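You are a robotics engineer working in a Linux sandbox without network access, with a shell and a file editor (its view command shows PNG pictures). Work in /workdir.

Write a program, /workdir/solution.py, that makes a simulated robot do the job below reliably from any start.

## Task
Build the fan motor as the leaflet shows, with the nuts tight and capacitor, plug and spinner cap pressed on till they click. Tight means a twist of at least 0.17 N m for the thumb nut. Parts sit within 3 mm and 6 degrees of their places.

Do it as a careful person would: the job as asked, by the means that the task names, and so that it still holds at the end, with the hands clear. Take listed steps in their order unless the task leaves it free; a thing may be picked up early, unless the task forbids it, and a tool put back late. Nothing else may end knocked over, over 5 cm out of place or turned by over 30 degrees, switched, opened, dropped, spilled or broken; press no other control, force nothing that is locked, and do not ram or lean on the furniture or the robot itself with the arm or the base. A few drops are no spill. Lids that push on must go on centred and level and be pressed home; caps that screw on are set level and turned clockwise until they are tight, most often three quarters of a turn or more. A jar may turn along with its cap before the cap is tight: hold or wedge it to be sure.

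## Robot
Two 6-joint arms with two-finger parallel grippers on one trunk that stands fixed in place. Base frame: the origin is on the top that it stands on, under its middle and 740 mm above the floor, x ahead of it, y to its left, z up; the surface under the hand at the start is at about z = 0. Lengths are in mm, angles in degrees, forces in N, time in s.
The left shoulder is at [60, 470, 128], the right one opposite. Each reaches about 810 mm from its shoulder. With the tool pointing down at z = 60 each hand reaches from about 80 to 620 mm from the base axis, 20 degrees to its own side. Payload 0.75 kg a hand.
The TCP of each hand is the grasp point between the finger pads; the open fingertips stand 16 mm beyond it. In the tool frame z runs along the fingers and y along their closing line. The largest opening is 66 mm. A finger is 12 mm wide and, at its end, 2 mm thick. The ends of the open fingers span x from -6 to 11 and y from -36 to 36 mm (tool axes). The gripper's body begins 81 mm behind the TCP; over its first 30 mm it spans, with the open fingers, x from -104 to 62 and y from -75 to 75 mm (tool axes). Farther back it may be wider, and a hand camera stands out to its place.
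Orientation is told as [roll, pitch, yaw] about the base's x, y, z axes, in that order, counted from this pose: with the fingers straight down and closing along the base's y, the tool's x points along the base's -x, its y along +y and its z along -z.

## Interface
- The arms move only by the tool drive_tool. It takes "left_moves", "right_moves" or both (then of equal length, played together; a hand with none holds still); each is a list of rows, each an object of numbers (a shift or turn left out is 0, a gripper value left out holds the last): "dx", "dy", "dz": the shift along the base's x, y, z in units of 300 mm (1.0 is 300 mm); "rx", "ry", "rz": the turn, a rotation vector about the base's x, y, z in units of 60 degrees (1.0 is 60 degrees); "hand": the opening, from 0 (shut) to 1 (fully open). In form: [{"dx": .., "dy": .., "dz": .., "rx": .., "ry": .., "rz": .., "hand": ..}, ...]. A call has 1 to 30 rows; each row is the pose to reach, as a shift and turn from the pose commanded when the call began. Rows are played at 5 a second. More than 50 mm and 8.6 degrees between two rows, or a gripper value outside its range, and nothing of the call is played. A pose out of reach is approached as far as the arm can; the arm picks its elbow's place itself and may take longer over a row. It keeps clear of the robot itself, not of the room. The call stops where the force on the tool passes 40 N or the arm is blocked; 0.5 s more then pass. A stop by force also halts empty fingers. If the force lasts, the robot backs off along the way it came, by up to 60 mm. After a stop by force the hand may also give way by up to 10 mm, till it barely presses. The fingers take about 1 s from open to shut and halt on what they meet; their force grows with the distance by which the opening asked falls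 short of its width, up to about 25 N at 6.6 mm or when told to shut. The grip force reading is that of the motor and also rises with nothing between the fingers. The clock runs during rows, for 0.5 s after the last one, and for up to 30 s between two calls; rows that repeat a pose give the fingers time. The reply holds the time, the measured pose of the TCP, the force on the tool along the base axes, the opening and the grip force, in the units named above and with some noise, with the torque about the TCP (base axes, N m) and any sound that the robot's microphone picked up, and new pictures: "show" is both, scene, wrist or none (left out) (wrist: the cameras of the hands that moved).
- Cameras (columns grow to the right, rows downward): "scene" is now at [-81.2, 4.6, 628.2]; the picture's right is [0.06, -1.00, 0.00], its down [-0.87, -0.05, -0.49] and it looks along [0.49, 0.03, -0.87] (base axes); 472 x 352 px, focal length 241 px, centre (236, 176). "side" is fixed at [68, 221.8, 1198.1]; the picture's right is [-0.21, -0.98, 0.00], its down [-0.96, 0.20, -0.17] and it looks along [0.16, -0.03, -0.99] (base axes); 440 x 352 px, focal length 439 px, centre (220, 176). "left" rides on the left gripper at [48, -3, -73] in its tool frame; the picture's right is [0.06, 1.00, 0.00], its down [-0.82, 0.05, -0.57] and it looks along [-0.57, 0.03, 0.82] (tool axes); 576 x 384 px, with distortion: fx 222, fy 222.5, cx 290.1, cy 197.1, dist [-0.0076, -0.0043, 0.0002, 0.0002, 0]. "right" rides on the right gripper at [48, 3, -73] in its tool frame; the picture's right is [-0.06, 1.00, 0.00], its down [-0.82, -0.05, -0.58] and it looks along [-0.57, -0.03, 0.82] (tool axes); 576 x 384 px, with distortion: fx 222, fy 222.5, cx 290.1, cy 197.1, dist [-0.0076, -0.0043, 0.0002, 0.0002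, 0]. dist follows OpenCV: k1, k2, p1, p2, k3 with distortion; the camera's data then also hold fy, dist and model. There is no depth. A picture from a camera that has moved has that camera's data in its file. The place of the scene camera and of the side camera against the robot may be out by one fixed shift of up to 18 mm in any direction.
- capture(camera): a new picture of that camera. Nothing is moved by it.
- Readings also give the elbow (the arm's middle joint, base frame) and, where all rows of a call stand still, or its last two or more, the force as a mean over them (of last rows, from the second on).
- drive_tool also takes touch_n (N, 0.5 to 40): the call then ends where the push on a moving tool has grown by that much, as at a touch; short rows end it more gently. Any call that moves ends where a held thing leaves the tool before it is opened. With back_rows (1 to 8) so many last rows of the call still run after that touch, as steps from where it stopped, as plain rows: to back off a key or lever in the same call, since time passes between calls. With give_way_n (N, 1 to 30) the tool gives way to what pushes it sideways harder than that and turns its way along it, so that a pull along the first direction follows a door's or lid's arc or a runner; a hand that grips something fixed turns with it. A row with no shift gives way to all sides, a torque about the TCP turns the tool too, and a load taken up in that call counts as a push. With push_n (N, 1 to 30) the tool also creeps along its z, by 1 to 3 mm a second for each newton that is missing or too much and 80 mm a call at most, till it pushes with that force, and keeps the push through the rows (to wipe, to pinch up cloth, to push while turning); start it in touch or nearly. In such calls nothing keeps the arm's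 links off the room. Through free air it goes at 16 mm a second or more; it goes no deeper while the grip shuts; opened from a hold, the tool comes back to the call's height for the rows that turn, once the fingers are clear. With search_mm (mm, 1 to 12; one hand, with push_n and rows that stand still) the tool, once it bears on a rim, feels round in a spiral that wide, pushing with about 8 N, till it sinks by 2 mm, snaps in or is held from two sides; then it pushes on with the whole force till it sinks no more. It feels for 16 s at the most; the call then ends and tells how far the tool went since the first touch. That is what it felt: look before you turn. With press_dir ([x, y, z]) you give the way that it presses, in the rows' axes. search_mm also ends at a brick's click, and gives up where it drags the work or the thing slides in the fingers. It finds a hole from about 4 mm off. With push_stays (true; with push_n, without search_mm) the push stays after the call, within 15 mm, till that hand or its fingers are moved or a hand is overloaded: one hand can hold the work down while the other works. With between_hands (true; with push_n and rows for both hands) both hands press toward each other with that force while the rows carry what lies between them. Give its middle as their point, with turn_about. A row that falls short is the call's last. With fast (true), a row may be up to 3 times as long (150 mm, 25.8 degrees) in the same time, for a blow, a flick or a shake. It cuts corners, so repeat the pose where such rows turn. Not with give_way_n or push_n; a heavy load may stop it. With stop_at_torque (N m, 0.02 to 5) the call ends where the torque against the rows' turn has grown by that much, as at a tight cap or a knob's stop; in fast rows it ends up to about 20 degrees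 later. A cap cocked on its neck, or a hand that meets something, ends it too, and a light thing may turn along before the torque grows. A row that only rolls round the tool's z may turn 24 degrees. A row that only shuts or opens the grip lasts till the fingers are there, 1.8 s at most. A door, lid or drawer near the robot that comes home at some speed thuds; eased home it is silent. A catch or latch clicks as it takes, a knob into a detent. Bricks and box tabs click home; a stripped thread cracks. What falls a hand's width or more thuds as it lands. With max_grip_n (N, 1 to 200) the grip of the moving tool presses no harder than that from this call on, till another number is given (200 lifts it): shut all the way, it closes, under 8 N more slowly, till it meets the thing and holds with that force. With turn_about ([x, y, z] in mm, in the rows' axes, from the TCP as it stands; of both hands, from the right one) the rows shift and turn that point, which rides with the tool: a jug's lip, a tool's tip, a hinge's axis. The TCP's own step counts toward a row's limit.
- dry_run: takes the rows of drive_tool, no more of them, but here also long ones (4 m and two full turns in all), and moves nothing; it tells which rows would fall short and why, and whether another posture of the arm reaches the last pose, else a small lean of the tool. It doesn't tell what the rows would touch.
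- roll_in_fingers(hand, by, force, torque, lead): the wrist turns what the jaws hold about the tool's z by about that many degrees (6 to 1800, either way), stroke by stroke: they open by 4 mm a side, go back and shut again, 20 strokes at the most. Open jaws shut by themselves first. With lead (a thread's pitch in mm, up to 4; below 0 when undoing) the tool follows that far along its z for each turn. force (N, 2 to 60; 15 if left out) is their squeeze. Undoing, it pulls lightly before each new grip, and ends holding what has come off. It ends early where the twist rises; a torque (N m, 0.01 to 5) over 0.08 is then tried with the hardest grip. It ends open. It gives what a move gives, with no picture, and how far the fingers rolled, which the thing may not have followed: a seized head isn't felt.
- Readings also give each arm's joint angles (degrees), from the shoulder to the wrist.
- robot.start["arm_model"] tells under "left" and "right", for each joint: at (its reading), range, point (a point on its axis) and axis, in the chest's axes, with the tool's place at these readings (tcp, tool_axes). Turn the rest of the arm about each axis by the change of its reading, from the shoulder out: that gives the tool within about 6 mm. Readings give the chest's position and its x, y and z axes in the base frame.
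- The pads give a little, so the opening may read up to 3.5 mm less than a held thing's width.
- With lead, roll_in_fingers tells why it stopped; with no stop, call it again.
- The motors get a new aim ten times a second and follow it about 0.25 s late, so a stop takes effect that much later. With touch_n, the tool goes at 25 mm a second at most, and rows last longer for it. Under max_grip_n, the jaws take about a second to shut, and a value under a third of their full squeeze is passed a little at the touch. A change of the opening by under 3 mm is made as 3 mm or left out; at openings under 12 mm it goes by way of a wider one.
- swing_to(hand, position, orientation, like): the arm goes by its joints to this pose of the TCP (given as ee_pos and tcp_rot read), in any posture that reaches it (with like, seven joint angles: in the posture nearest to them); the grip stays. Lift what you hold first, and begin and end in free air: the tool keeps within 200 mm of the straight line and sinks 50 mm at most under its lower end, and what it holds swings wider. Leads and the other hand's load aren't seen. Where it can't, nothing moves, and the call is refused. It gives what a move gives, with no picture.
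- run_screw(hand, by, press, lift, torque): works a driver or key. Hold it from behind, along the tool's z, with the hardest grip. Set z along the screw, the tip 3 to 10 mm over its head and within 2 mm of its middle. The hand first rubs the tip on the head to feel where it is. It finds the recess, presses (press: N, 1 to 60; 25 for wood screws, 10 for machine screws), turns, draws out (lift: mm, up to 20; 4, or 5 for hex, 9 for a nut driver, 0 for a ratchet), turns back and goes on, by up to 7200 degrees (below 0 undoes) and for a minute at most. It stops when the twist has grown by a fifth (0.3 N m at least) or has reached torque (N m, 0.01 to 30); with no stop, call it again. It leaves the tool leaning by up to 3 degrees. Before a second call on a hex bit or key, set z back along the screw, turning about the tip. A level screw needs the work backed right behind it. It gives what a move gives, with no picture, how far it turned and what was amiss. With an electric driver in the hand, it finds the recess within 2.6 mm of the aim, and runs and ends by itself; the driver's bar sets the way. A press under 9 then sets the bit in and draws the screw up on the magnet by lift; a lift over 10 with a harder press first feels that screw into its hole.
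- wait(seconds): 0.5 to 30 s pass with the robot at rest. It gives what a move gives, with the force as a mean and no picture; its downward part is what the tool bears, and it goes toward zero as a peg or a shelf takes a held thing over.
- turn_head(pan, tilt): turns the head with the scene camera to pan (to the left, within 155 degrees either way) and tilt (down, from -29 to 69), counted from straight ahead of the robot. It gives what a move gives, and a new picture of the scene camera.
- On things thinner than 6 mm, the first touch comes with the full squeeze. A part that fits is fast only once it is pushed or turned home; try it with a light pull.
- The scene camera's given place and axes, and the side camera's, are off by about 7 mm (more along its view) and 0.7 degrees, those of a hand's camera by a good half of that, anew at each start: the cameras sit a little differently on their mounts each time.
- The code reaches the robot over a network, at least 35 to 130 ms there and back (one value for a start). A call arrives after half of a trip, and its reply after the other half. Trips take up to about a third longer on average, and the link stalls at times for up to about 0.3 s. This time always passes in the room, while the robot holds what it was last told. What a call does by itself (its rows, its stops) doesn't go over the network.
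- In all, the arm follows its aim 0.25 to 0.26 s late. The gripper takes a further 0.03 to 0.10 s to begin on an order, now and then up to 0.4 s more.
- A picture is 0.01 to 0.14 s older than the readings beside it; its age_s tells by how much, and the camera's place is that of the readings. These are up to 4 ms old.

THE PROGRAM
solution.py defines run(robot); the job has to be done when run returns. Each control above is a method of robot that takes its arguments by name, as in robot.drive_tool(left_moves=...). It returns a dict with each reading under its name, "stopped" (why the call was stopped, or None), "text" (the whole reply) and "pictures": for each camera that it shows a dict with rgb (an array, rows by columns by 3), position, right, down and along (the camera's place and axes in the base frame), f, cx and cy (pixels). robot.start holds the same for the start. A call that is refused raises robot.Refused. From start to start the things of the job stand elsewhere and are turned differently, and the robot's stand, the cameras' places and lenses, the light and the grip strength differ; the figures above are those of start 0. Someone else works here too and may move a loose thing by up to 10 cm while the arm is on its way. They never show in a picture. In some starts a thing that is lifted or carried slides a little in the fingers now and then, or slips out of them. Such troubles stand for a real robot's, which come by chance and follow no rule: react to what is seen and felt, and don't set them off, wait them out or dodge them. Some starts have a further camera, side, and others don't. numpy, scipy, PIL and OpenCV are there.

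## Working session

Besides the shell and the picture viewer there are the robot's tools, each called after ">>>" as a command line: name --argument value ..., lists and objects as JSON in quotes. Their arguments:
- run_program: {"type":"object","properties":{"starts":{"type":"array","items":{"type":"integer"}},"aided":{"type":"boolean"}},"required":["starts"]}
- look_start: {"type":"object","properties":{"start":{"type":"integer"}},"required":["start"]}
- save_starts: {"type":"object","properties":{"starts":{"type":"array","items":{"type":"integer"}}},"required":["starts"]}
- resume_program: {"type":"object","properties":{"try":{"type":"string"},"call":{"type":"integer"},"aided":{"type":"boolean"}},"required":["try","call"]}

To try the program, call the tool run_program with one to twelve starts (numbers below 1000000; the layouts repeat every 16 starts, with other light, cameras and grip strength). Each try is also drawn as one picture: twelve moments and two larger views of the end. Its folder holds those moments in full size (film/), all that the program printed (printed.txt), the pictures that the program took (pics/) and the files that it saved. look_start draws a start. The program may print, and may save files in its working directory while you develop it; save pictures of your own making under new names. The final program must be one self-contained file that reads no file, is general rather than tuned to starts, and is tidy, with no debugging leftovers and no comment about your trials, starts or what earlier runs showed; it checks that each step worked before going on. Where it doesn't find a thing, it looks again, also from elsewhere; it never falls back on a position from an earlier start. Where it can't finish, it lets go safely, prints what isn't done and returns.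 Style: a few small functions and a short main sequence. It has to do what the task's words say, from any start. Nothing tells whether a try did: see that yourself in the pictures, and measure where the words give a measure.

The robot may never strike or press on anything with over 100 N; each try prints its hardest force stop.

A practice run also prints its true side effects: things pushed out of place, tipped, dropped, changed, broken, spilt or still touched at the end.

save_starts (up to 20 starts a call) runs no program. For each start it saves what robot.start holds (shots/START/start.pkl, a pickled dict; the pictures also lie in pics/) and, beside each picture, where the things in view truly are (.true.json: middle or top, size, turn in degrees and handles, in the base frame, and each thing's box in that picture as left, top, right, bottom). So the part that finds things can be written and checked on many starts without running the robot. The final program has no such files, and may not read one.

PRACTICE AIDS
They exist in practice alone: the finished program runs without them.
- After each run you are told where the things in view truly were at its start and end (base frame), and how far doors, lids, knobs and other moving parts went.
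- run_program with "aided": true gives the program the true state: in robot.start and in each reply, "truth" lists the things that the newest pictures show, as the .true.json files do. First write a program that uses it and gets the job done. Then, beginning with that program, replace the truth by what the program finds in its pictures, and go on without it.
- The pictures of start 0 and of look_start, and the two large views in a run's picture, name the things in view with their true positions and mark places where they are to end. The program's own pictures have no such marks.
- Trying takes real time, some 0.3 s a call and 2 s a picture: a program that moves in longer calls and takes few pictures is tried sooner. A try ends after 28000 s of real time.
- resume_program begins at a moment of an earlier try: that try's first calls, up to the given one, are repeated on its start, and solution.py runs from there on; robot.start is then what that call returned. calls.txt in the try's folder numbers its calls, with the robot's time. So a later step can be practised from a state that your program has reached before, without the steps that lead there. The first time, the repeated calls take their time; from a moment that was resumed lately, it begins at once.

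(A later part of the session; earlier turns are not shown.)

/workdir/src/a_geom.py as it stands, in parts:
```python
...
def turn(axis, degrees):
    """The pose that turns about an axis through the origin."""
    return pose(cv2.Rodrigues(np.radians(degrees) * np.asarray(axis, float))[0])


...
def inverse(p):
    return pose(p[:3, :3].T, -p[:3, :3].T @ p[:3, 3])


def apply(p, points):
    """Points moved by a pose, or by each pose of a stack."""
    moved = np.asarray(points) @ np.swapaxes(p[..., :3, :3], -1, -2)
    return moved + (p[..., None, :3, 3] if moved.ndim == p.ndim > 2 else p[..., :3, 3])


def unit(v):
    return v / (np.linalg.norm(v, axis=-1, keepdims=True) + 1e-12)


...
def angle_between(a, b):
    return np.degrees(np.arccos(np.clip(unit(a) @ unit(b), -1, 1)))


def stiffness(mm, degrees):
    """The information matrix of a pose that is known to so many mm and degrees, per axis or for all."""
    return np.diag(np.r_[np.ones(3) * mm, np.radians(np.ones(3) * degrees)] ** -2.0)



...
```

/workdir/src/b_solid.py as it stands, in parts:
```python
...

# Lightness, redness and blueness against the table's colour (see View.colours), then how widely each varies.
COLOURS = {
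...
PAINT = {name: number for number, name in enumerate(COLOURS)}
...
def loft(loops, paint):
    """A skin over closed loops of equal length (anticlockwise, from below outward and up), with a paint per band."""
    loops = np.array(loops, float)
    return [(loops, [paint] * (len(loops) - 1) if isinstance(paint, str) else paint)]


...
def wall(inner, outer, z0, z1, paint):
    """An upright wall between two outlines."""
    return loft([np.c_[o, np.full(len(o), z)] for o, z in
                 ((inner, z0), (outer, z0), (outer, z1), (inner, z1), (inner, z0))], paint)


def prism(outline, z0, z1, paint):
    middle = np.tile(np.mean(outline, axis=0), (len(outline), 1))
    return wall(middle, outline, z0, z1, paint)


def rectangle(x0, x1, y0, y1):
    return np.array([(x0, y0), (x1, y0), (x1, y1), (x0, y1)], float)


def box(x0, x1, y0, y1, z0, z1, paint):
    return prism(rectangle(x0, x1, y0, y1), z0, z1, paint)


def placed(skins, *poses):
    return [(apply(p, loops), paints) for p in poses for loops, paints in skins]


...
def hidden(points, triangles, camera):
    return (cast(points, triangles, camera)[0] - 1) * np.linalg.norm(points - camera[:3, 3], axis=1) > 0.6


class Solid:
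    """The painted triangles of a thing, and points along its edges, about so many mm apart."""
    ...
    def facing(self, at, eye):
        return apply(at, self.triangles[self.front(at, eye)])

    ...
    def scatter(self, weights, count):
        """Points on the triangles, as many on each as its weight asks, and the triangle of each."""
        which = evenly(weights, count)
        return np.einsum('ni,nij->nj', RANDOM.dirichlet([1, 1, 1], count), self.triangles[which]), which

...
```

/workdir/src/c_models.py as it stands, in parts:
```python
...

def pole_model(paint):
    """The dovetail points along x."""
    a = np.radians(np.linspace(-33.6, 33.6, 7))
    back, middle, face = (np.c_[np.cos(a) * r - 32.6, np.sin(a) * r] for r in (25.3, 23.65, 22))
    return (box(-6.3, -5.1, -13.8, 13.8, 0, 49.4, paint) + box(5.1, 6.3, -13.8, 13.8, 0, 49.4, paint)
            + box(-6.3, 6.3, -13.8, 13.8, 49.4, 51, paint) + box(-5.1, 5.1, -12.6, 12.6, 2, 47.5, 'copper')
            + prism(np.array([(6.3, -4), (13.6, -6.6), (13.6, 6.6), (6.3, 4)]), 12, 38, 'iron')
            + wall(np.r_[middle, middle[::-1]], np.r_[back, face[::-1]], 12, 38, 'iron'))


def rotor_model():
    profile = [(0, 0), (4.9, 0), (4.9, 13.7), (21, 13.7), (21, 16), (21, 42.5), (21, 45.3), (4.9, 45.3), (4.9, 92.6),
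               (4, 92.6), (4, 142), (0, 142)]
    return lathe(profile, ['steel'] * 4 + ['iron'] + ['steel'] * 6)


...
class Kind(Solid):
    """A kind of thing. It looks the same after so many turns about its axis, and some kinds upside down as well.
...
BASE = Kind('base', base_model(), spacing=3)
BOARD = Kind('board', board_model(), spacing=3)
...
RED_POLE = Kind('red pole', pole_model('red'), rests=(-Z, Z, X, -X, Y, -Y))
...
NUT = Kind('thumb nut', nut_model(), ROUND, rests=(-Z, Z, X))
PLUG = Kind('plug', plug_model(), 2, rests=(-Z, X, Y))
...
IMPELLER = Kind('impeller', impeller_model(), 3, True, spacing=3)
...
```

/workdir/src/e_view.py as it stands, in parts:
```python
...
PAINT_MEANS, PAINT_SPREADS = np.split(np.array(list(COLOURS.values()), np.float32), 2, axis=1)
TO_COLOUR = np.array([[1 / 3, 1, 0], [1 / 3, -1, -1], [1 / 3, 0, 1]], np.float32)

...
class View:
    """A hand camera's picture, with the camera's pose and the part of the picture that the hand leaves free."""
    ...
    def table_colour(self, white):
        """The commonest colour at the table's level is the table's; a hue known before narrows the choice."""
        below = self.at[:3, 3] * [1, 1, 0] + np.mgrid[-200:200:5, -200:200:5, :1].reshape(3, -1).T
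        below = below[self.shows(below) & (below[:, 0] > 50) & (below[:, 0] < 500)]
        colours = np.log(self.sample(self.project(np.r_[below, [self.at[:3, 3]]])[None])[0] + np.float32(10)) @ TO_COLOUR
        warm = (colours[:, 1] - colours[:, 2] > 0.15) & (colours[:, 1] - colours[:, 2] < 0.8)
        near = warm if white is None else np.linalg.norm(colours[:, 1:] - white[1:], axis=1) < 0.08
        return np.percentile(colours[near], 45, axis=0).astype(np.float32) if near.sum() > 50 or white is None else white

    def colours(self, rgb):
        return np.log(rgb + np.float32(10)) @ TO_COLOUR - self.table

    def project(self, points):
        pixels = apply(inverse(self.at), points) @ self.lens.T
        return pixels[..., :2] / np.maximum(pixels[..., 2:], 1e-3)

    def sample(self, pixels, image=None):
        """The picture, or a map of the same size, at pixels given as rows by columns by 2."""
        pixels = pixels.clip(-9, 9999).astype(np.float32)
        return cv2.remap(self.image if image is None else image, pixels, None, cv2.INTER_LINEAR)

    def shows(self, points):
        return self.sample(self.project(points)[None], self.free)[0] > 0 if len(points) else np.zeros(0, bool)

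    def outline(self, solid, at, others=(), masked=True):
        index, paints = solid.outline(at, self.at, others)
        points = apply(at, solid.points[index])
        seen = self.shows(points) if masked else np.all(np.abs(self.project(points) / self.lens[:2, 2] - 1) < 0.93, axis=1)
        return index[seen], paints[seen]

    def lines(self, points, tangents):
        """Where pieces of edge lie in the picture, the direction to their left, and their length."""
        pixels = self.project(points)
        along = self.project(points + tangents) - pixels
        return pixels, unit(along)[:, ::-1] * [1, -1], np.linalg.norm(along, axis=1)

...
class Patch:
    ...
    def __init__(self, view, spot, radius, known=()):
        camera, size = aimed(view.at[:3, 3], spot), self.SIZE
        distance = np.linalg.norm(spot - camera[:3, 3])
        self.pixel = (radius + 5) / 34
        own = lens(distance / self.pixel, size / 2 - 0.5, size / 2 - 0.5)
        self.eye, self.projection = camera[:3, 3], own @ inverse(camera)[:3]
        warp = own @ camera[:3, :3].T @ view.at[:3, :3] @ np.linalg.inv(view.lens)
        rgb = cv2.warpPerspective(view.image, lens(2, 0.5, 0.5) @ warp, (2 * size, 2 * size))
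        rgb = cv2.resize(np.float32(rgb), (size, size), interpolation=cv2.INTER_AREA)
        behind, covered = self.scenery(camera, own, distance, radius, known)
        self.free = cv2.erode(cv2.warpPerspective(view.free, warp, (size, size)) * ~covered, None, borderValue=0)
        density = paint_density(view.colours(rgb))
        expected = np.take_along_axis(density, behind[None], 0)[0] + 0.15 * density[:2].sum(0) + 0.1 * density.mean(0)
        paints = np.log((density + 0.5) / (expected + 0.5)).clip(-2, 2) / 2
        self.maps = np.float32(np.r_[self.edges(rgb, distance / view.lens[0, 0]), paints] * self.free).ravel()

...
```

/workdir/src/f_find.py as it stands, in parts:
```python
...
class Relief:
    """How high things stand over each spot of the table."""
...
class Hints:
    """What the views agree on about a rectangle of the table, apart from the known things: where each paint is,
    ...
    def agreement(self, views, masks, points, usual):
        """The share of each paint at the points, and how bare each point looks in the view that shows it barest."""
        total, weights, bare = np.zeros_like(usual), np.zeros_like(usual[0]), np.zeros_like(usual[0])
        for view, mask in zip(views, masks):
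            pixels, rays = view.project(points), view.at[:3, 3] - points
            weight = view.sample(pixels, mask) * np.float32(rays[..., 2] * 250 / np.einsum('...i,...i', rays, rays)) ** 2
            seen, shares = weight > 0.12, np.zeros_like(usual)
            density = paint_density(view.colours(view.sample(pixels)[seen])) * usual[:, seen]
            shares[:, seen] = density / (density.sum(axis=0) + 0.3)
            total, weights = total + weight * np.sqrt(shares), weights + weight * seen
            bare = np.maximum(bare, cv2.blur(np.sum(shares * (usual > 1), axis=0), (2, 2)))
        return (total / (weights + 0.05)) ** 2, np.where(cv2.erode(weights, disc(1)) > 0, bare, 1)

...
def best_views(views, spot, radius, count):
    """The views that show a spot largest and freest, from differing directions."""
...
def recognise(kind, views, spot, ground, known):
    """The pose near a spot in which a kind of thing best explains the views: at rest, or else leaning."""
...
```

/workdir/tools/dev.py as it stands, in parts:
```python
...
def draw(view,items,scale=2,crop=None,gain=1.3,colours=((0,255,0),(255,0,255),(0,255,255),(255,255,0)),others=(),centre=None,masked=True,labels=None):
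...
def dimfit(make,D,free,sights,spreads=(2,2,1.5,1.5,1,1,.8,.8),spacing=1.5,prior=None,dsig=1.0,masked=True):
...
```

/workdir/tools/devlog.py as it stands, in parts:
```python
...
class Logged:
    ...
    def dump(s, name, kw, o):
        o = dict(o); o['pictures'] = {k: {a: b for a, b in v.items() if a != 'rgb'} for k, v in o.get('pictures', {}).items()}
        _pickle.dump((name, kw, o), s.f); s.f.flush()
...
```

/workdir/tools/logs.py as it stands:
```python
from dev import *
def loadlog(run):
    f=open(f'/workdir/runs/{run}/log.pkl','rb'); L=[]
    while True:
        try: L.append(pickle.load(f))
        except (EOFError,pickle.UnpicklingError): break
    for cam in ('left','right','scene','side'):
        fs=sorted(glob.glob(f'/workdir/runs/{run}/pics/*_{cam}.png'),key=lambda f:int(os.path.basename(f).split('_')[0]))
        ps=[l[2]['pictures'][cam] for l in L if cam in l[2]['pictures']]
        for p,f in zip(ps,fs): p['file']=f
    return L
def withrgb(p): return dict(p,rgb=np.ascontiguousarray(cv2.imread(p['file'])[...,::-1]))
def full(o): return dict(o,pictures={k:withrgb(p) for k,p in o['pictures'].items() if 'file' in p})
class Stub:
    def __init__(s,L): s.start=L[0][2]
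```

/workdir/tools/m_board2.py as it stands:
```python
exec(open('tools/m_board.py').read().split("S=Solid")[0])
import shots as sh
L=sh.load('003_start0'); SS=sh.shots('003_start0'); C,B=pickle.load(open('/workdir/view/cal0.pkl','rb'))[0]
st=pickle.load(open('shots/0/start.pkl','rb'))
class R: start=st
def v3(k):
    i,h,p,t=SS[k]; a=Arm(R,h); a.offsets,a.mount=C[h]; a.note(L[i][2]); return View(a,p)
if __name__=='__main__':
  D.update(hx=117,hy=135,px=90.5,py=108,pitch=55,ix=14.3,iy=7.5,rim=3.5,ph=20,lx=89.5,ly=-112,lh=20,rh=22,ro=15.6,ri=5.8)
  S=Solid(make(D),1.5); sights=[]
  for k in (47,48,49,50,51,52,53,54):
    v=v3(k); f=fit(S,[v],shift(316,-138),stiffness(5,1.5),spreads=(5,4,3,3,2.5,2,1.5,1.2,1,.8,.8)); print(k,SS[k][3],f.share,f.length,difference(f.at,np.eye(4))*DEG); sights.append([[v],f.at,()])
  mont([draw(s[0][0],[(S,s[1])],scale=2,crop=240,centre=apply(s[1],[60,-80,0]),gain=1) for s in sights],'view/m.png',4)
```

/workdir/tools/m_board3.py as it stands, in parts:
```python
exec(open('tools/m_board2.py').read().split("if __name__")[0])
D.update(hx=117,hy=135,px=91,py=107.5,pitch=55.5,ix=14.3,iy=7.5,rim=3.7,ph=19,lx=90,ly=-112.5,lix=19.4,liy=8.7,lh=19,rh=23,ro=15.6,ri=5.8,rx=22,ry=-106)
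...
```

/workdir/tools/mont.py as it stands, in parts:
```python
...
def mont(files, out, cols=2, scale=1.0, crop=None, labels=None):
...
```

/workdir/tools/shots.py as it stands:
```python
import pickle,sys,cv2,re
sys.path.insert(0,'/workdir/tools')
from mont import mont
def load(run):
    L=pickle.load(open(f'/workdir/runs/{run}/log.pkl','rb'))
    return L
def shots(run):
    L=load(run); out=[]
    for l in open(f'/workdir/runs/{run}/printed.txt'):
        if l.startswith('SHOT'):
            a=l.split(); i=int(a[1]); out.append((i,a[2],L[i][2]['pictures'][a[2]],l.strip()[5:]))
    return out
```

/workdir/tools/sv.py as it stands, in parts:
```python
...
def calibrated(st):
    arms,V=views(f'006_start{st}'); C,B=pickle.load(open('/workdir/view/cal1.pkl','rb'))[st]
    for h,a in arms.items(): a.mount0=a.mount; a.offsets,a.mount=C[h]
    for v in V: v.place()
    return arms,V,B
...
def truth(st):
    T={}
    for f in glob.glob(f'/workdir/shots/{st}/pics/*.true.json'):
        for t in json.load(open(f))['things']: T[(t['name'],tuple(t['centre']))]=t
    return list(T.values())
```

View /workdir/view/m.png

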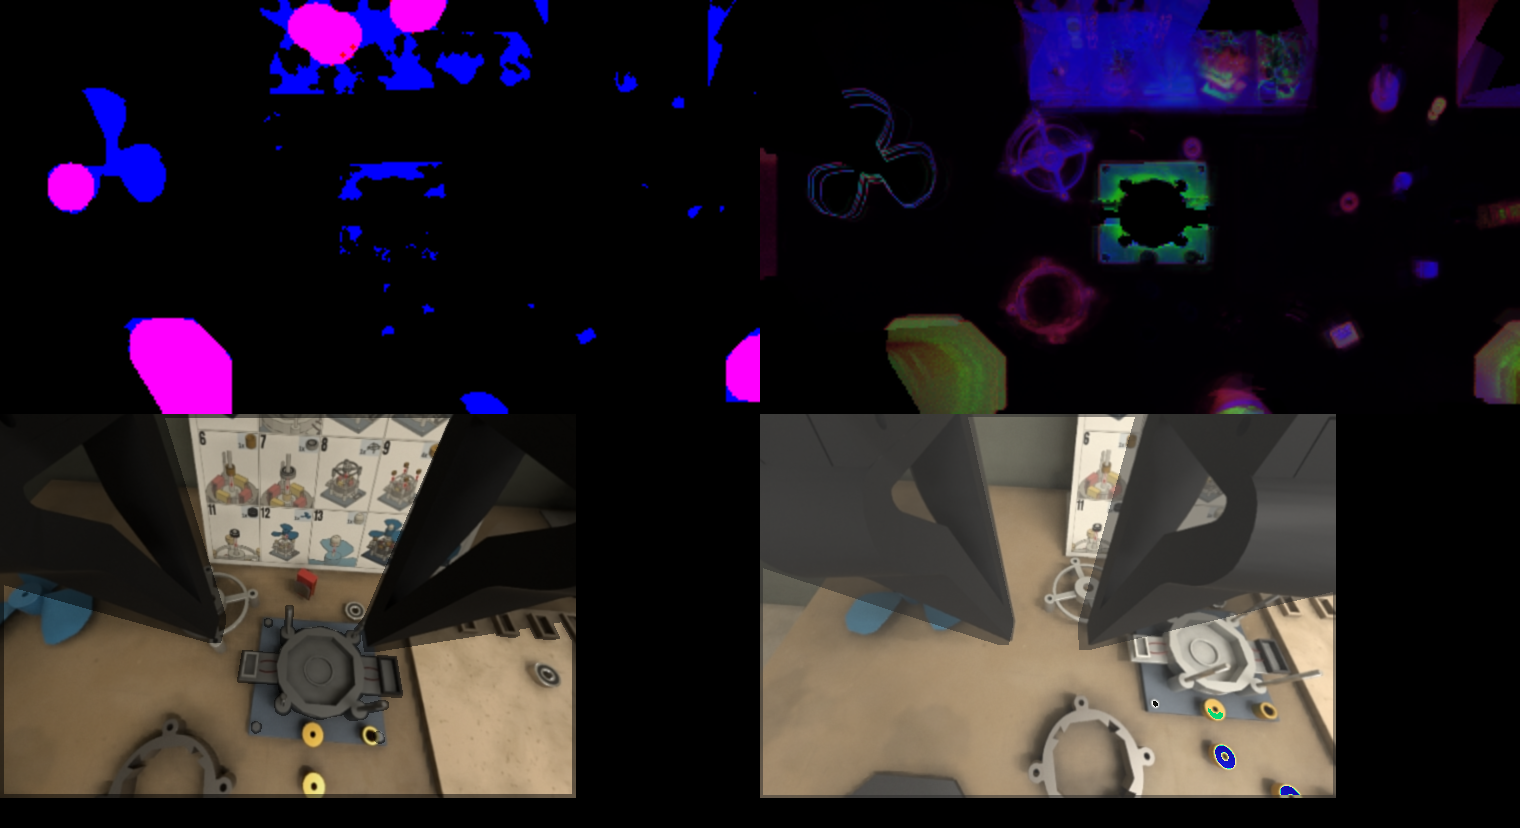

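```bash
cd /workdir; cat > tools/gt.py <<'E'
from sv import *
K={'motor bearing':BEARING,'stator yoke':YOKE,'red wound pole':RED_POLE,'yellow wound pole':YELLOW_POLE,'rotor':ROTOR,'brass spacer':SPACER,'front end shield':SHIELD,'thumb nut':NUT,'drive collar':COLLAR,'fan impeller':IMPELLER}
M={0:[(236,-282),(368,-246),(137,-160)],1:[(138,58),(296,-245),(390,-300)],2:[(365,-4),(433,-172),(135,-205)],4:[(108,-122),(222,5),(250,-193)],5:[None,(278,-148),(419,170)],6:[(220,18),(135,90),(218,-194)],7:[(105,70),(467,-297),(305,-15)],8:[(410,-95),(268,-220),(478,-242)]}
def seeds(st): return [(K[t['name']],t['centre'][:2],t['tilt']) for t in truth(st) if t['name'] in K]+[(k,p,None) for k,p in zip((PLUG,CAP,CAPACITOR),M[st]) if p]
if __name__=='__main__':
  for st in map(int,sys.argv[1:]):
    arms,V,(B,P)=calibrated(st); V=[v for v in V if v.gap>60]; known=[(BASE,B),(BOARD,P)]; ground=Relief(known); out=[]; line=''
    for kind,p,tilt in seeds(st):
        f=recognise(kind,V,np.r_[p,0.],ground,known); t=angle_between(f.at[:3,2],Z); t=min(t,180-t) if len(kind.alike) in (6,8,48) else t
        ok=(abs(t-tilt)<12 if tilt is not None else f.quality>.5); out.append((kind.name,f.at,f.quality,ok)); line+=f" {kind.name[:7]} {f.quality:.2f}"+('' if ok else f'(BAD {t:.0f} vs {tilt})')
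    print(st,line); pickle.dump(out,open(f'view/gt{st}.pkl','wb'))
E
(python3 tools/gt.py 0 1 2 4 & python3 tools/gt.py 5 6 7 8; wait)
cat > tools/paint.py <<'E'
from gt import *
KN={k.name:k for k in list(K.values())+[PLUG,CAP,CAPACITOR]}; names=list(PAINT); S=collections.defaultdict(list)
for st in M:
    arms,V,(B,P)=calibrated(st); V=[v for v in V if v.gap>60]; G=pickle.load(open(f'view/gt{st}.pkl','rb')); things=[(BASE,B),(BOARD,P)]+[(KN[n],a) for n,a,q,ok in G]; oks=[1,1]+[g[3] for g in G]
    for (kind,at),ok in zip(things,oks):
        if not ok: continue
        for v in best_views(V,apply(at,kind.middle),kind.radius,4):
            others=[t for t in things if t[1] is not at]; a=fit(kind,[v],at,stiffness(1.5,.7),others).at; eye=v.at[:3,3]
            toward=unit(apply(inverse(a),eye)-kind.middle); pts,which=kind.scatter((kind.areas@toward).clip(0),1500 if kind.radius>60 else 300); pts=apply(a,pts)
            cover=np.concatenate([k.facing(w,eye) for k,w in others+[(kind,a)]]); k=v.shows(pts)&~hidden(pts,cover,v.at)
            idx,pa=v.outline(kind,a,others); idx=idx[pa[:,0]!=pa[:,1]]
            if len(idx)==0 or k.sum()==0: continue
            uv=v.project(pts); k&=np.linalg.norm(uv[:,None]-v.project(apply(a,kind.points[idx])),axis=2).min(1)>1.2
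            c=v.colours(v.sample(uv[None])[0])
            for p in set(kind.paints[which[k]]): S[kind.name,names[p]].append(c[k&(kind.paints[which]==p)])
    for v in V:
        pts=np.c_[RANDOM.uniform(90,400,400),RANDOM.uniform(-300,380,400),np.zeros(400)]; cover=np.concatenate([k.facing(w,v.at[:3,3]) for k,w in things]); k=v.shows(pts)&~hidden(pts,cover,v.at)&(np.linalg.norm(pts-v.at[:3,3],axis=1)<450)
        S['table','table'].append(v.colours(v.sample(v.project(pts)[None])[0])[k])
        pts=np.c_[RANDOM.uniform(545,560,40),B[1,3]+RANDOM.uniform(-120,120,40),RANDOM.uniform(20,40,40)]; k=v.shows(pts)&~hidden(pts,cover,v.at)&(np.linalg.norm(pts-v.at[:3,3],axis=1)<450)
        S['leaflet','paper'].append(v.colours(v.sample(v.project(pts)[None])[0])[k])
S={k:np.concatenate(v) for k,v in S.items()}; pickle.dump(S,open('view/paint.pkl','wb'))
ims=[];lab=[]
for k in sorted(S,key=lambda k:k[1]):
    c=S[k]
    if len(c)<100: continue
    print(f'{k[1]:7s}{k[0]:12s}{len(c):6d}',np.median(c,0),(np.percentile(c,90,0)-np.percentile(c,10,0))/2.56)
    im=np.zeros((150,300,3),np.uint8); c=c[RANDOM.permutation(len(c))[:2500]]
    for o,(x,y) in enumerate(((c[:,2]*55+75,75-c[:,1]*70),(c[:,2]*55+225,55-c[:,0]*40))):
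        im[75 if o==0 else 55,o*150:o*150+148]=60; im[:,75+o*150]=60; np.add.at(im[...,1],(y.astype(int).clip(0,149),x.astype(int).clip(0,299)),0); h=np.zeros((150,300)); np.add.at(h,(y.astype(int).clip(0,149),x.astype(int).clip(0,299)),1); im[h>0]=np.uint8(np.clip(90+40*np.log2(h[h>0]),0,255))[:,None]
    ims.append(im); lab.append(k[1]+' '+k[0])
mont(ims,'view/m.png',6,labels=lab)
E
python3 tools/paint.py
```

```text
5  bearing 0.96 stator  0.62 red pol 0.45 yellow  0.60 red pol 0.62 yellow  0.57 rotor 0.56 spacer 0.91 bearing 0.73 end shi 0.88 impelle 0.93 thumb n 0.91 thumb n 1.04 thumb n 0.85 thumb n 0.99 spinner 0.82 capacit 0.68
6  bearing 0.94 stator  0.52 red pol 0.48(BAD 180 vs 0) yellow  0.47 red pol 0.61 yellow  0.64 rotor 0.67 spacer 0.83 bearing 0.78 end shi 0.69 drive c 0.79 impelle 0.89 thumb n 1.11 thumb n 0.81 thumb n 1.10 thumb n 1.03 plug 1.05 spinner 0.76 capacit 0.58
7  bearing 0.91 stator  0.52 red pol 0.66 yellow  0.57 red pol 0.58 yellow  0.61 rotor 0.77 spacer 0.88 bearing 0.76 end shi 0.86 drive c 0.51 impelle 0.96 thumb n 0.76 thumb n 1.12 thumb n 1.10 thumb n 1.02 plug 0.94 spinner 0.70 capacit 0.67
8  bearing 0.85 stator  0.64 red pol 0.66 yellow  0.69 red pol 0.52(BAD 179 vs 0) yellow  0.46 rotor 0.69 spacer 1.06 bearing 0.99 end shi 0.70 drive c 0.73 impelle 1.02 thumb n 1.17 thumb n 1.19 thumb n 1.00 thumb n 1.05 plug 0.73 spinner 0.82 capacit 0.69
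0  bearing 0.68 stator  0.55 red pol 0.55 yellow  0.61 red pol 0.65 yellow  0.66 rotor 0.63 spacer 0.87 bearing 0.81 end shi 0.87 drive c 0.64 impelle 1.01 thumb n 0.76 thumb n 1.05 thumb n 1.14 thumb n 0.85 plug 0.70 spinner 0.52 capacit 0.75
1  bearing 0.86 stator  0.60 red pol 0.58(BAD 180 vs 0) yellow  0.58 red pol 0.64 yellow  0.66 rotor 0.55 spacer 0.99 bearing 0.79 end shi 0.80 drive c 0.66 impelle 1.02 thumb n 1.08 thumb n 0.81 thumb n 0.88 thumb n 0.98 plug 0.87 spinner 0.52 capacit 0.66
2  bearing 1.00 stator  0.54 red pol 0.64 yellow  0.64 red pol 0.60 yellow  0.63 rotor 0.63 spacer 0.92 bearing 0.90 end shi 0.93 drive c 0.76 impelle 0.98 thumb n 1.18 thumb n 1.08 thumb n 1.02 thumb n 0.76 plug 0.77 spinner 0.83 capacit 0.55
4  bearing 0.53 stator  0.56 red pol 0.64 yellow  0.57 red pol 0.59(BAD 179 vs 0) yellow  0.62 rotor 0.71 spacer 0.84 bearing 0.88 end shi 0.86 drive c 0.74 impelle 1.00 thumb n 1.00 thumb n 0.75 thumb n 1.03 thumb n 1.08 plug 0.90 spinner 0.55 capacit 0.66
black  base           353 [-0.76 -0.11  0.2 ] [0.39 0.03 0.04]
black  bearing       2265 [-0.5  -0.11  0.17] [0.37 0.03 0.05]
black  drive collar  5223 [-0.66 -0.11  0.21] [0.46 0.05 0.08]
black  capacitor     5362 [-0.59 -0.11  0.18] [0.53 0.05 0.07]
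blue   impeller     25441 [-0.07 -0.66  0.49] [0.18 0.07 0.03]
brass  spacer        5661 [-0.48  0.13 -0.48] [0.54 0.09 0.22]
brass  thumb nut    23606 [-0.31  0.1  -0.53] [0.46 0.1  0.17]
copper red pole       590 [-0.81  0.67 -0.32] [0.3  0.13 0.15]
copper yellow pole    750 [-0.83  0.6  -0.43] [0.27 0.15 0.19]
grey   base         11479 [ 0.19 -0.14  0.21] [0.34 0.02 0.02]
grey   end shield   22704 [ 0.17 -0.12  0.18] [0.3  0.03 0.03]
iron   stator yoke  25228 [-0.58 -0.05  0.12] [0.42 0.05 0.08]
iron   red pole      1023 [-0.63  0.02  0.06] [0.4  0.12 0.08]
iron   yellow pole   1307 [-0.65  0.02 -0.  ] [0.31 0.05 0.14]
iron   rotor        10603 [-0.59  0.01  0.02] [0.28 0.05 0.08]
paper  leaflet       1956 [ 0.46 -0.12  0.19] [0.37 0.09 0.06]
plate  base          7557 [-0.27 -0.22  0.33] [0.3  0.03 0.04]
red    red pole      1854 [-0.23  0.64  0.11] [0.45 0.16 0.08]
steel  base           703 [-0.05 -0.11  0.17] [0.33 0.04 0.06]
steel  bearing       4713 [-0.23 -0.09  0.14] [0.4  0.06 0.09]
steel  rotor        17907 [ 0.01 -0.1   0.16] [0.32 0.06 0.08]
steel  capacitor      417 [ 0.06 -0.13  0.21] [0.35 0.02 0.03]
table  table        13886 [-0.01  0.01 -0.  ] [0.24 0.02 0.03]
white  base           267 [ 0.13 -0.12  0.19] [0.35 0.02 0.03]
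white  plug          6198 [ 0.52 -0.13  0.2 ] [0.22 0.04 0.05]
white  spinner cap   7021 [ 0.35 -0.11  0.17] [0.3  0.04 0.05]
wood   board        30208 [ 0.16 -0.01  0.03] [0.2  0.02 0.03]
yellow yellow pole   2463 [ 0.05  0.05 -0.64] [0.39 0.09 0.19]
```

View /workdir/view/m.png

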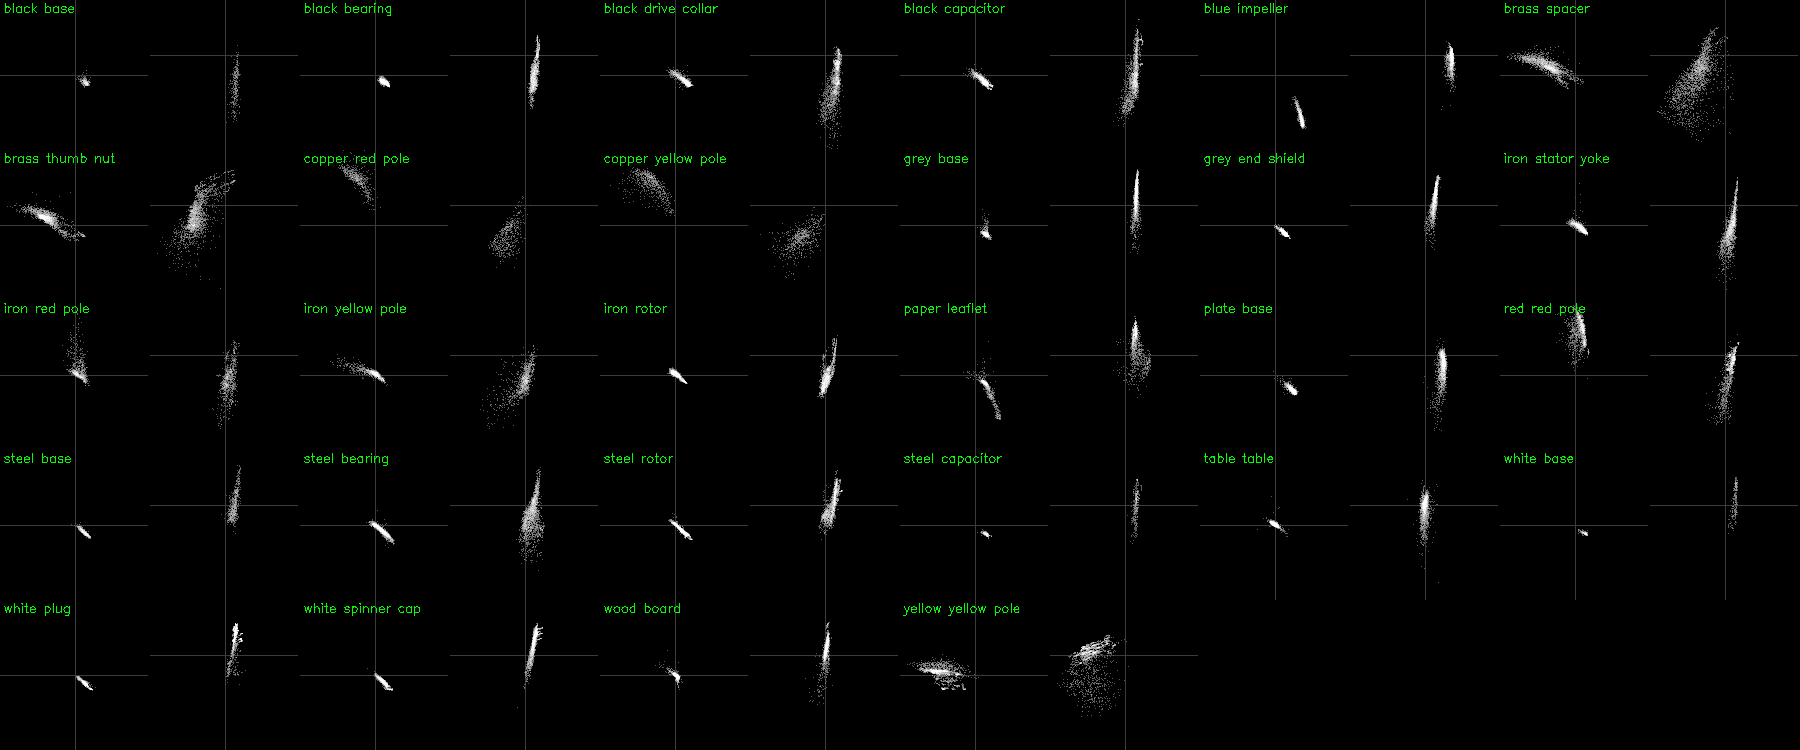

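```bash
cd /workdir; python3 - <<'E'
import sys; sys.path.insert(0,'/workdir/tools')
from dev import *
S=pickle.load(open('view/paint.pkl','rb')); Rm=np.array([[1,0,0],[0,-.56,.83],[0,.83,.56]]).T
print((TO_COLOUR@Rm).round(3).tolist())
for p in list(PAINT)+['paper']:
    cs=[c[RANDOM.integers(len(c),size=3000)] for k,c in S.items() if k[1]==p and len(c)>400 and not (p=='iron' and 'pole' in k[0])]; c=np.concatenate(cs)@Rm
    print(p,np.median(c,0),(np.percentile(c,90,0)-np.percentile(c,10,0))/2.56,(np.percentile(c,97.5,0)-np.percentile(c,2.5,0))/3.92)
E
cat > tools/pv.py <<'E'
exec(open('tools/m_board2.py').read().split("if __name__")[0])
KN={k.name:k for k in (BEARING,YOKE,RED_POLE,YELLOW_POLE,ROTOR,SPACER,SHIELD,NUT,PLUG,CAPACITOR,COLLAR,IMPELLER,CAP)}
known=[(BASE,pickle.load(open('view/cal1.pkl','rb'))[0][1][0]),(BOARD,pickle.load(open('view/cal1.pkl','rb'))[0][1][1])]; ground=Relief(known)
def spot(k): return np.r_[eval(SS[k][3][SS[k][3].index('['):SS[k][3].index(']')+1])[:2],0.]
E
python3 - <<'E'
exec(open('/workdir/tools/pv.py').read().replace("'tools/","'/workdir/tools/").replace("from sv","import sys; sys.path.insert(0,'/workdir/tools')\nfrom sv")) if False else None
E
cat > tools/t3.py <<'E'
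exec(open('tools/pv.py').read())
ims=[]
for k in (27,28,29,30,31,32,33,34,35,44,45,46):
    print(k,SS[k][3]); v=v3(k); c=v.project(spot(k)+20*Z); ims.append(np.ascontiguousarray(cv2.resize(cv2.getRectSubPix(cv2.convertScaleAbs(v.image[...,::-1],alpha=1.4),(130,130),tuple(map(float,c))),None,fx=2.4,fy=2.4,interpolation=cv2.INTER_CUBIC)[::-1,::-1]))
mont(ims,'view/m.png',6)
E
python3 tools/t3.py
```

```text
[[0.333, -0.56, 0.83], [0.333, -0.27, -1.39], [0.333, 0.83, 0.56]]
table [-0.01 -0.01  0.  ] [0.24 0.04 0.01] [0.27 0.04 0.01]
wood [0.16 0.03 0.01] [0.19 0.03 0.01] [0.29 0.04 0.02]
grey [0.18 0.24 0.  ] [0.33 0.04 0.01] [0.33 0.05 0.01]
steel [-0.06  0.21  0.01] [0.36 0.09 0.01] [0.36 0.09 0.01]
plate [-0.27  0.4  -0.  ] [0.31 0.05 0.02] [0.33 0.05 0.02]
white [0.43 0.22 0.  ] [0.29 0.06 0.01] [0.29 0.08 0.01]
black [-0.58  0.22  0.02] [0.46 0.07 0.02] [0.46 0.08 0.02]
iron [-0.59  0.06  0.02] [0.34 0.1  0.02] [0.4  0.08 0.02]
brass [-0.39 -0.49 -0.2 ] [0.54 0.21 0.07] [0.55 0.25 0.08]
yellow [ 0.05 -0.56 -0.33] [0.38 0.19 0.11] [0.39 0.18 0.1 ]
red [-0.22 -0.27  0.59] [0.46 0.12 0.13] [0.43 0.11 0.13]
copper [-0.83 -0.69  0.32] [0.29 0.21 0.1 ] [0.29 0.2  0.12]
blue [-0.07  0.77 -0.27] [0.17 0.06 0.05] [0.18 0.07 0.05]
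paper [0.45 0.23 0.  ] [0.37 0.1  0.05] [0.33 0.15 0.07]
27 103 left [159, 16, 30] -45 0 115
28 107 left [159, 16, 30] -45 0 125
29 111 left [159, 16, 30] -90 0 125
30 115 left [159, 16, 30] -5 0 125
31 119 left [159, 16, 30] -135 0 125
32 123 left [159, 16, 30] -50 35 150
33 129 right [172, -84, 30] 67 0 115
34 133 right [172, -84, 30] 67 35 150
35 137 right [172, -84, 30] 20 35 150
44 173 right [318, -324, 30] 90 0 125
45 177 right [318, -324, 30] 0 35 150
46 181 right [318, -324, 30] 90 35 150
```

View /workdir/view/m.png

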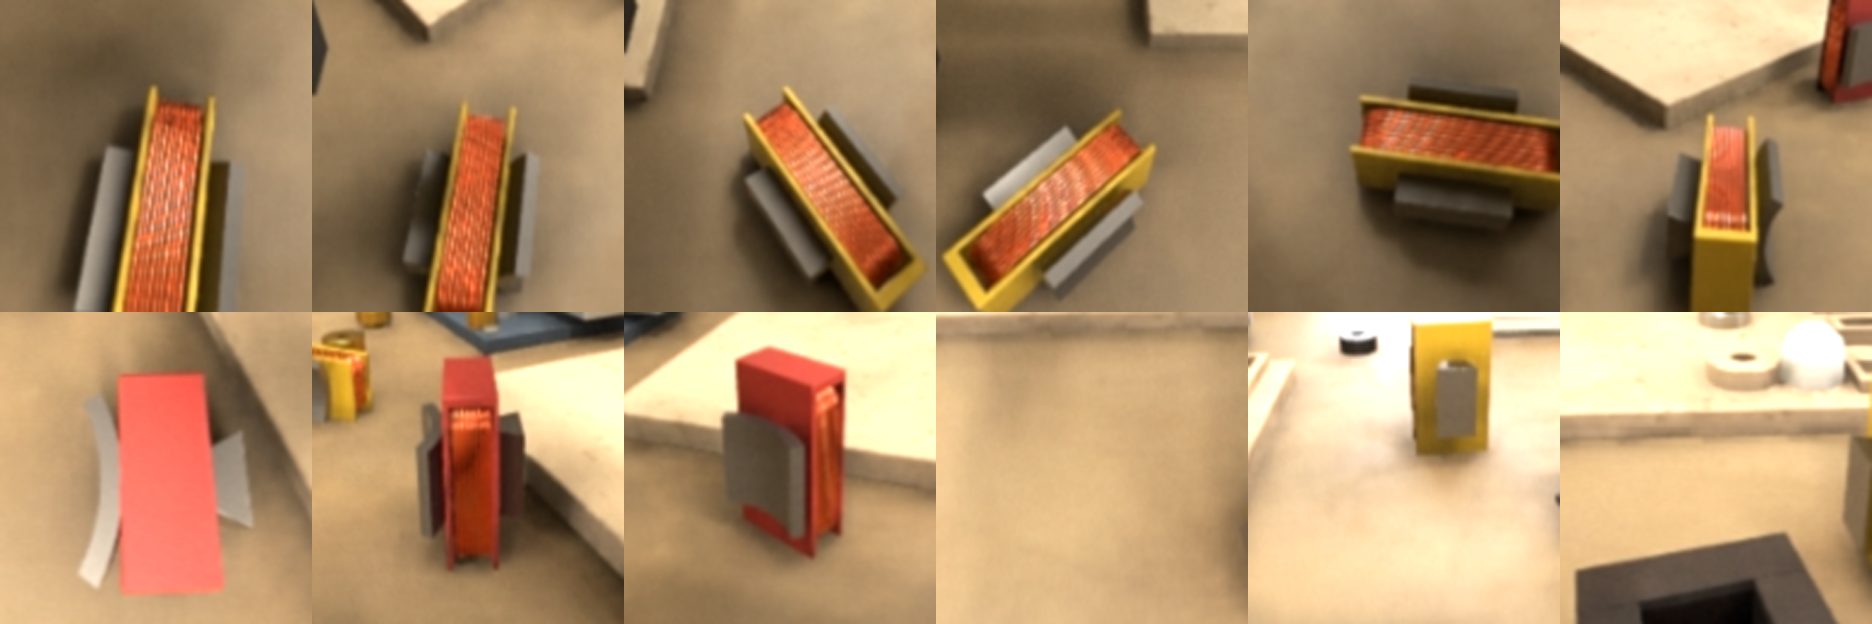

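```bash
cd /workdir; python3 - <<'E'
import re
s=open('/workdir/src/b_solid.py').read()
i=s.index('# Lightness'); j=s.index('PAINT =')
s=s[:i]+'''# Lightness, blueness and purpleness against the table's colour (see View.colours), then how widely each varies.
COLOURS = {
    'table': (-0.05, -0.01, 0.0, 0.35, 0.045, 0.022),
    'wood': (0.16, 0.03, 0.01, 0.25, 0.04, 0.022),
    'grey': (0.18, 0.24, 0.0, 0.33, 0.05, 0.022),
    'steel': (-0.06, 0.2, 0.01, 0.4, 0.1, 0.022),
    'plate': (-0.27, 0.4, 0.0, 0.33, 0.06, 0.025),
    'white': (0.43, 0.22, 0.0, 0.29, 0.07, 0.022),
    'black': (-0.7, 0.22, 0.02, 0.46, 0.08, 0.027),
    'iron': (-0.55, 0.1, 0.02, 0.4, 0.1, 0.027),
    'brass': (-0.3, -0.49, -0.2, 0.55, 0.23, 0.08),
    'yellow': (-0.05, -0.56, -0.33, 0.45, 0.19, 0.1),
    'red': (-0.25, -0.27, 0.59, 0.46, 0.12, 0.14),
    'copper': (-0.6, -0.69, 0.32, 0.4, 0.21, 0.12),
    'blue': (-0.1, 0.77, -0.2, 0.3, 0.1, 0.12),
}
'''+s[j:]
s=s.replace('''def rectangle(''','''def strip(outer, inner, z0, z1, paint):
    """An upright wall between two open lines."""
    middle = (np.array(outer) + inner) / 2
    return wall(np.r_[middle, middle[::-1]], np.r_[outer, inner[::-1]], z0, z1, paint)


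def rectangle(''')
open('/workdir/src/b_solid.py','w').write(s)
s=open('/workdir/src/e_view.py').read()
s=s.replace("[[1 / 3, 1, 0], [1 / 3, -1, -1], [1 / 3, 0, 1]]","[[1 / 3, -0.56, 0.83], [1 / 3, -0.27, -1.39], [1 / 3, 0.83, 0.56]]")
s=s.replace("warm = (colours[:, 1] - colours[:, 2] > 0.15) & (colours[:, 1] - colours[:, 2] < 0.8)","warm = (colours[:, 1] < -0.1) & (colours[:, 1] > -0.65)")
s=s.replace("np.percentile(colours[near], 45, axis=0)","np.median(colours[near], axis=0)")
s=s.replace("(density + 0.5) / (expected + 0.5)","(density + 2) / (expected + 2)")
open('/workdir/src/e_view.py','w').write(s)
s=open('/workdir/src/f_find.py').read().replace("(density.sum(axis=0) + 0.3)","(density.sum(axis=0) + 2)"); open('/workdir/src/f_find.py','w').write(s)
E
cat > tools/m_pole.py <<'E'
exec(open('tools/pv.py').read())
D=dict(t=6.3,ti=5.1,w=13.8,h=51,hi=49.4,cw=12.6,c0=2,c1=47.5,d0=4,d1=6.6,dx=13.6,z0=12,z1=38,r0=22,r1=25.3,a=33.6)
def make(D,paint):
    g=type('o',(),D); a=np.radians(np.linspace(-g.a,g.a,7)); back,face=(np.c_[np.cos(a)*r-32.6,np.sin(a)*r] for r in (g.r1,g.r0))
    bobbin=strip([(g.t,0),(g.t,g.h),(-g.t,g.h),(-g.t,0)],[(g.ti,0),(g.ti,g.hi),(-g.ti,g.hi),(-g.ti,0)],-g.w,g.w,paint)
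    return placed(bobbin,turn(X,90))+box(-g.ti,g.ti,-g.cw,g.cw,g.c0,g.c1,'copper')+prism(np.array([(g.t,-g.d0),(g.dx,-g.d1),(g.dx,g.d1),(g.t,g.d0)]),g.z0,g.z1,'iron')+strip(back,face,g.z0,g.z1,'iron')
import functools
ims=[]
for paint,ks in (('yellow',(27,28,29,30,31,32)),('red',(33,34,35))):
    kind=Kind('p',make(D,paint),rests=(-Z,Z,X,-X,Y,-Y)); sights=[]
    for k in ks:
        v=v3(k); f=max([recognise(kind,[v],spot(k)+d,ground,known) for d in ([0,0,0],[12,0,0],[-12,0,0],[0,12,0],[0,-12,0])],key=lambda f:f.quality); print(k,round(f.quality,2),f.at[:3,2],f.at[:3,3]); sights.append([[v],f.at,()])
    D2=dimfit(functools.partial(make,paint=paint),D,[k for k in D if k!='h'],sights,prior=stiffness(2,1.5),dsig=.7); S=Solid(make(D2,paint),1)
    ims+=[draw(s[0][0],[(S,s[1])],scale=2.6,crop=140) for s in sights]
mont(ims,'view/m.png',5)
E
python3 tools/m_pole.py
```

```text
27 0.8 [-0.64  0.77 -0.01] [164.45   4.62  11.71]
28 0.7 [-0.65  0.76 -0.04] [164.34   5.01  14.19]
29 0.73 [-0.65  0.76 -0.04] [163.51   4.13  12.46]
30 0.8 [-0.65  0.76 -0.02] [163.74   4.96  15.08]
31 0.67 [-0.66  0.75  0.01] [164.17   3.94  10.79]
32 0.66 [-0.66  0.75  0.01] [164.34   5.33  13.71]
t=6.83, ti=5.46, w=14.15, hi=50.93, cw=10.95(?0.2), c0=2.32(?0.2), c1=47.91, d0=4.23(?0.4), d1=6.67(?0.3), dx=13.94, z0=10.99, z1=37.29, r0=22.40, r1=26.09, a=33.62(?0.4) | w,rms [0.38 0.55]
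33 0.65 [0.07 0.05 1.  ] [168.61 -89.71  -0.67]
34 0.66 [-0.    0.01  1.  ] [171.55 -88.25  -1.24]
35 0.68 [ 0. -0.  1.] [173.89 -86.4   -0.59]
t=6.72, ti=6.48, w=13.34, hi=50.12(?0.2), cw=13.31, c0=2.10(?0.5), c1=47.69(?0.3), d0=3.98(?0.4), d1=6.81, dx=14.14, z0=11.39(?0.4), z1=37.58, r0=22.58, r1=26.10, a=33.33(?0.4) | w,rms [0.44 0.44]
```

View /workdir/view/m.png

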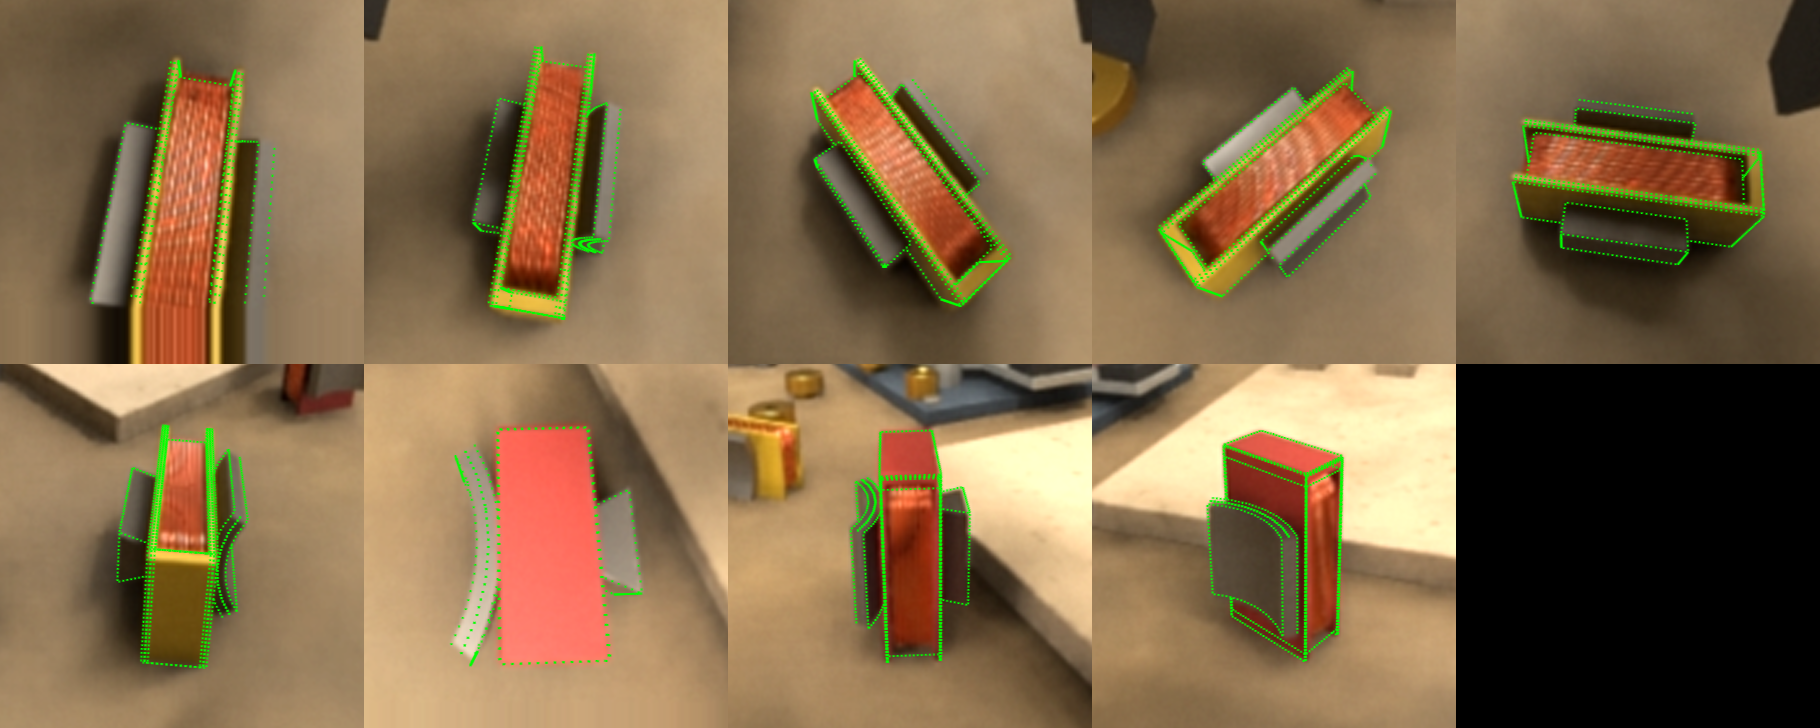

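```bash
cd /workdir; python3 - <<'E'
s=open('/workdir/src/b_solid.py').read()
i=s.index('def strip'); j=s.index('def rectangle')
s=s[:i]+'''def strip(outer, inner, z0, z1, paint):
    """An upright wall between two open lines that run anticlockwise."""
    loops = np.array([((*i, z0), (*i, z1), (*o, z1), (*o, z0)) for o, i in zip(outer, inner)], float)
    return loft([0 * loops[0] + loops[0].mean(axis=0), *loops, 0 * loops[-1] + loops[-1].mean(axis=0)], paint)


'''+s[j:]
open('/workdir/src/b_solid.py','w').write(s)
s=open('/workdir/src/c_models.py').read()
i=s.index('def pole_model'); j=s.index('def rotor_model')
s=s[:i]+'''def pole_model(paint):
    """The dovetail points along x."""
    a = np.radians(np.linspace(-33.2, 33.2, 7))
    back, face = (np.c_[np.cos(a) * r - 32.6, np.sin(a) * r] for r in (25.9, 22.5))
    outer, inner = ([(x, 0), (x, top), (-x, top), (-x, 0)] for x, top in ((6.6, 51), (5.4, 49.8)))
    return (placed(strip(outer, inner, -13.8, 13.8, paint), turn(X, 90)) + box(-5.4, 5.4, -12, 12, 2.2, 47.8, 'copper')
            + prism(np.array([(6.6, -4.1), (13.9, -6.7), (13.9, 6.7), (6.6, 4.1)]), 11.4, 37.5, 'iron')
            + strip(back, face, 11.4, 37.5, 'iron'))


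'''+s[j:]
open('/workdir/src/c_models.py','w').write(s)
E
python3 - <<'E'
import sys; sys.path.insert(0,'/workdir/tools')
from sv import *
for k in (RED_POLE,PLUG,IMPELLER,NUT): print(k.name,np.sum(k.areas*k.triangles.mean(1))/3, len(k.points))
print(np.sum((lambda k:k.areas*k.triangles.mean(1))(Solid(strip([(6,0),(6,50),(-6,50),(-6,0)],[(5,0),(5,49),(-5,49),(-5,0)],0,10,'red'))))/3)
ims=[]
for st in (0,5,8):
    arms,V,(B,P)=calibrated(st); V=[v for v in V if v.gap>60]; known=[(BASE,B),(BOARD,P)]
    H=Hints(V,known,(20,-420),(640,720))
    a=np.dstack([H.occupied*255,H.occupied*0,H.bulky*255])[::-1,::-1]
    g=lambda n:np.uint8(255*H.maps[:,[PAINT[k] for k in n]].sum(1).max(0).clip(0,1))[::-1,::-1]
    b=np.dstack([g(['white','grey','steel']),g(['black','brass','yellow']),g(['iron','brass','yellow','red'])])
    ims+=[cv2.resize(a,None,fx=2,fy=2),cv2.resize(b,None,fx=2,fy=2)]
mont(ims,'view/m.png',2)
E
```

```text
red pole 20086.478377538548 1094
plug 7795.2 204
impeller 53312.90184592024 1696
thumb nut 4259.919886794633 672
1100.0
```

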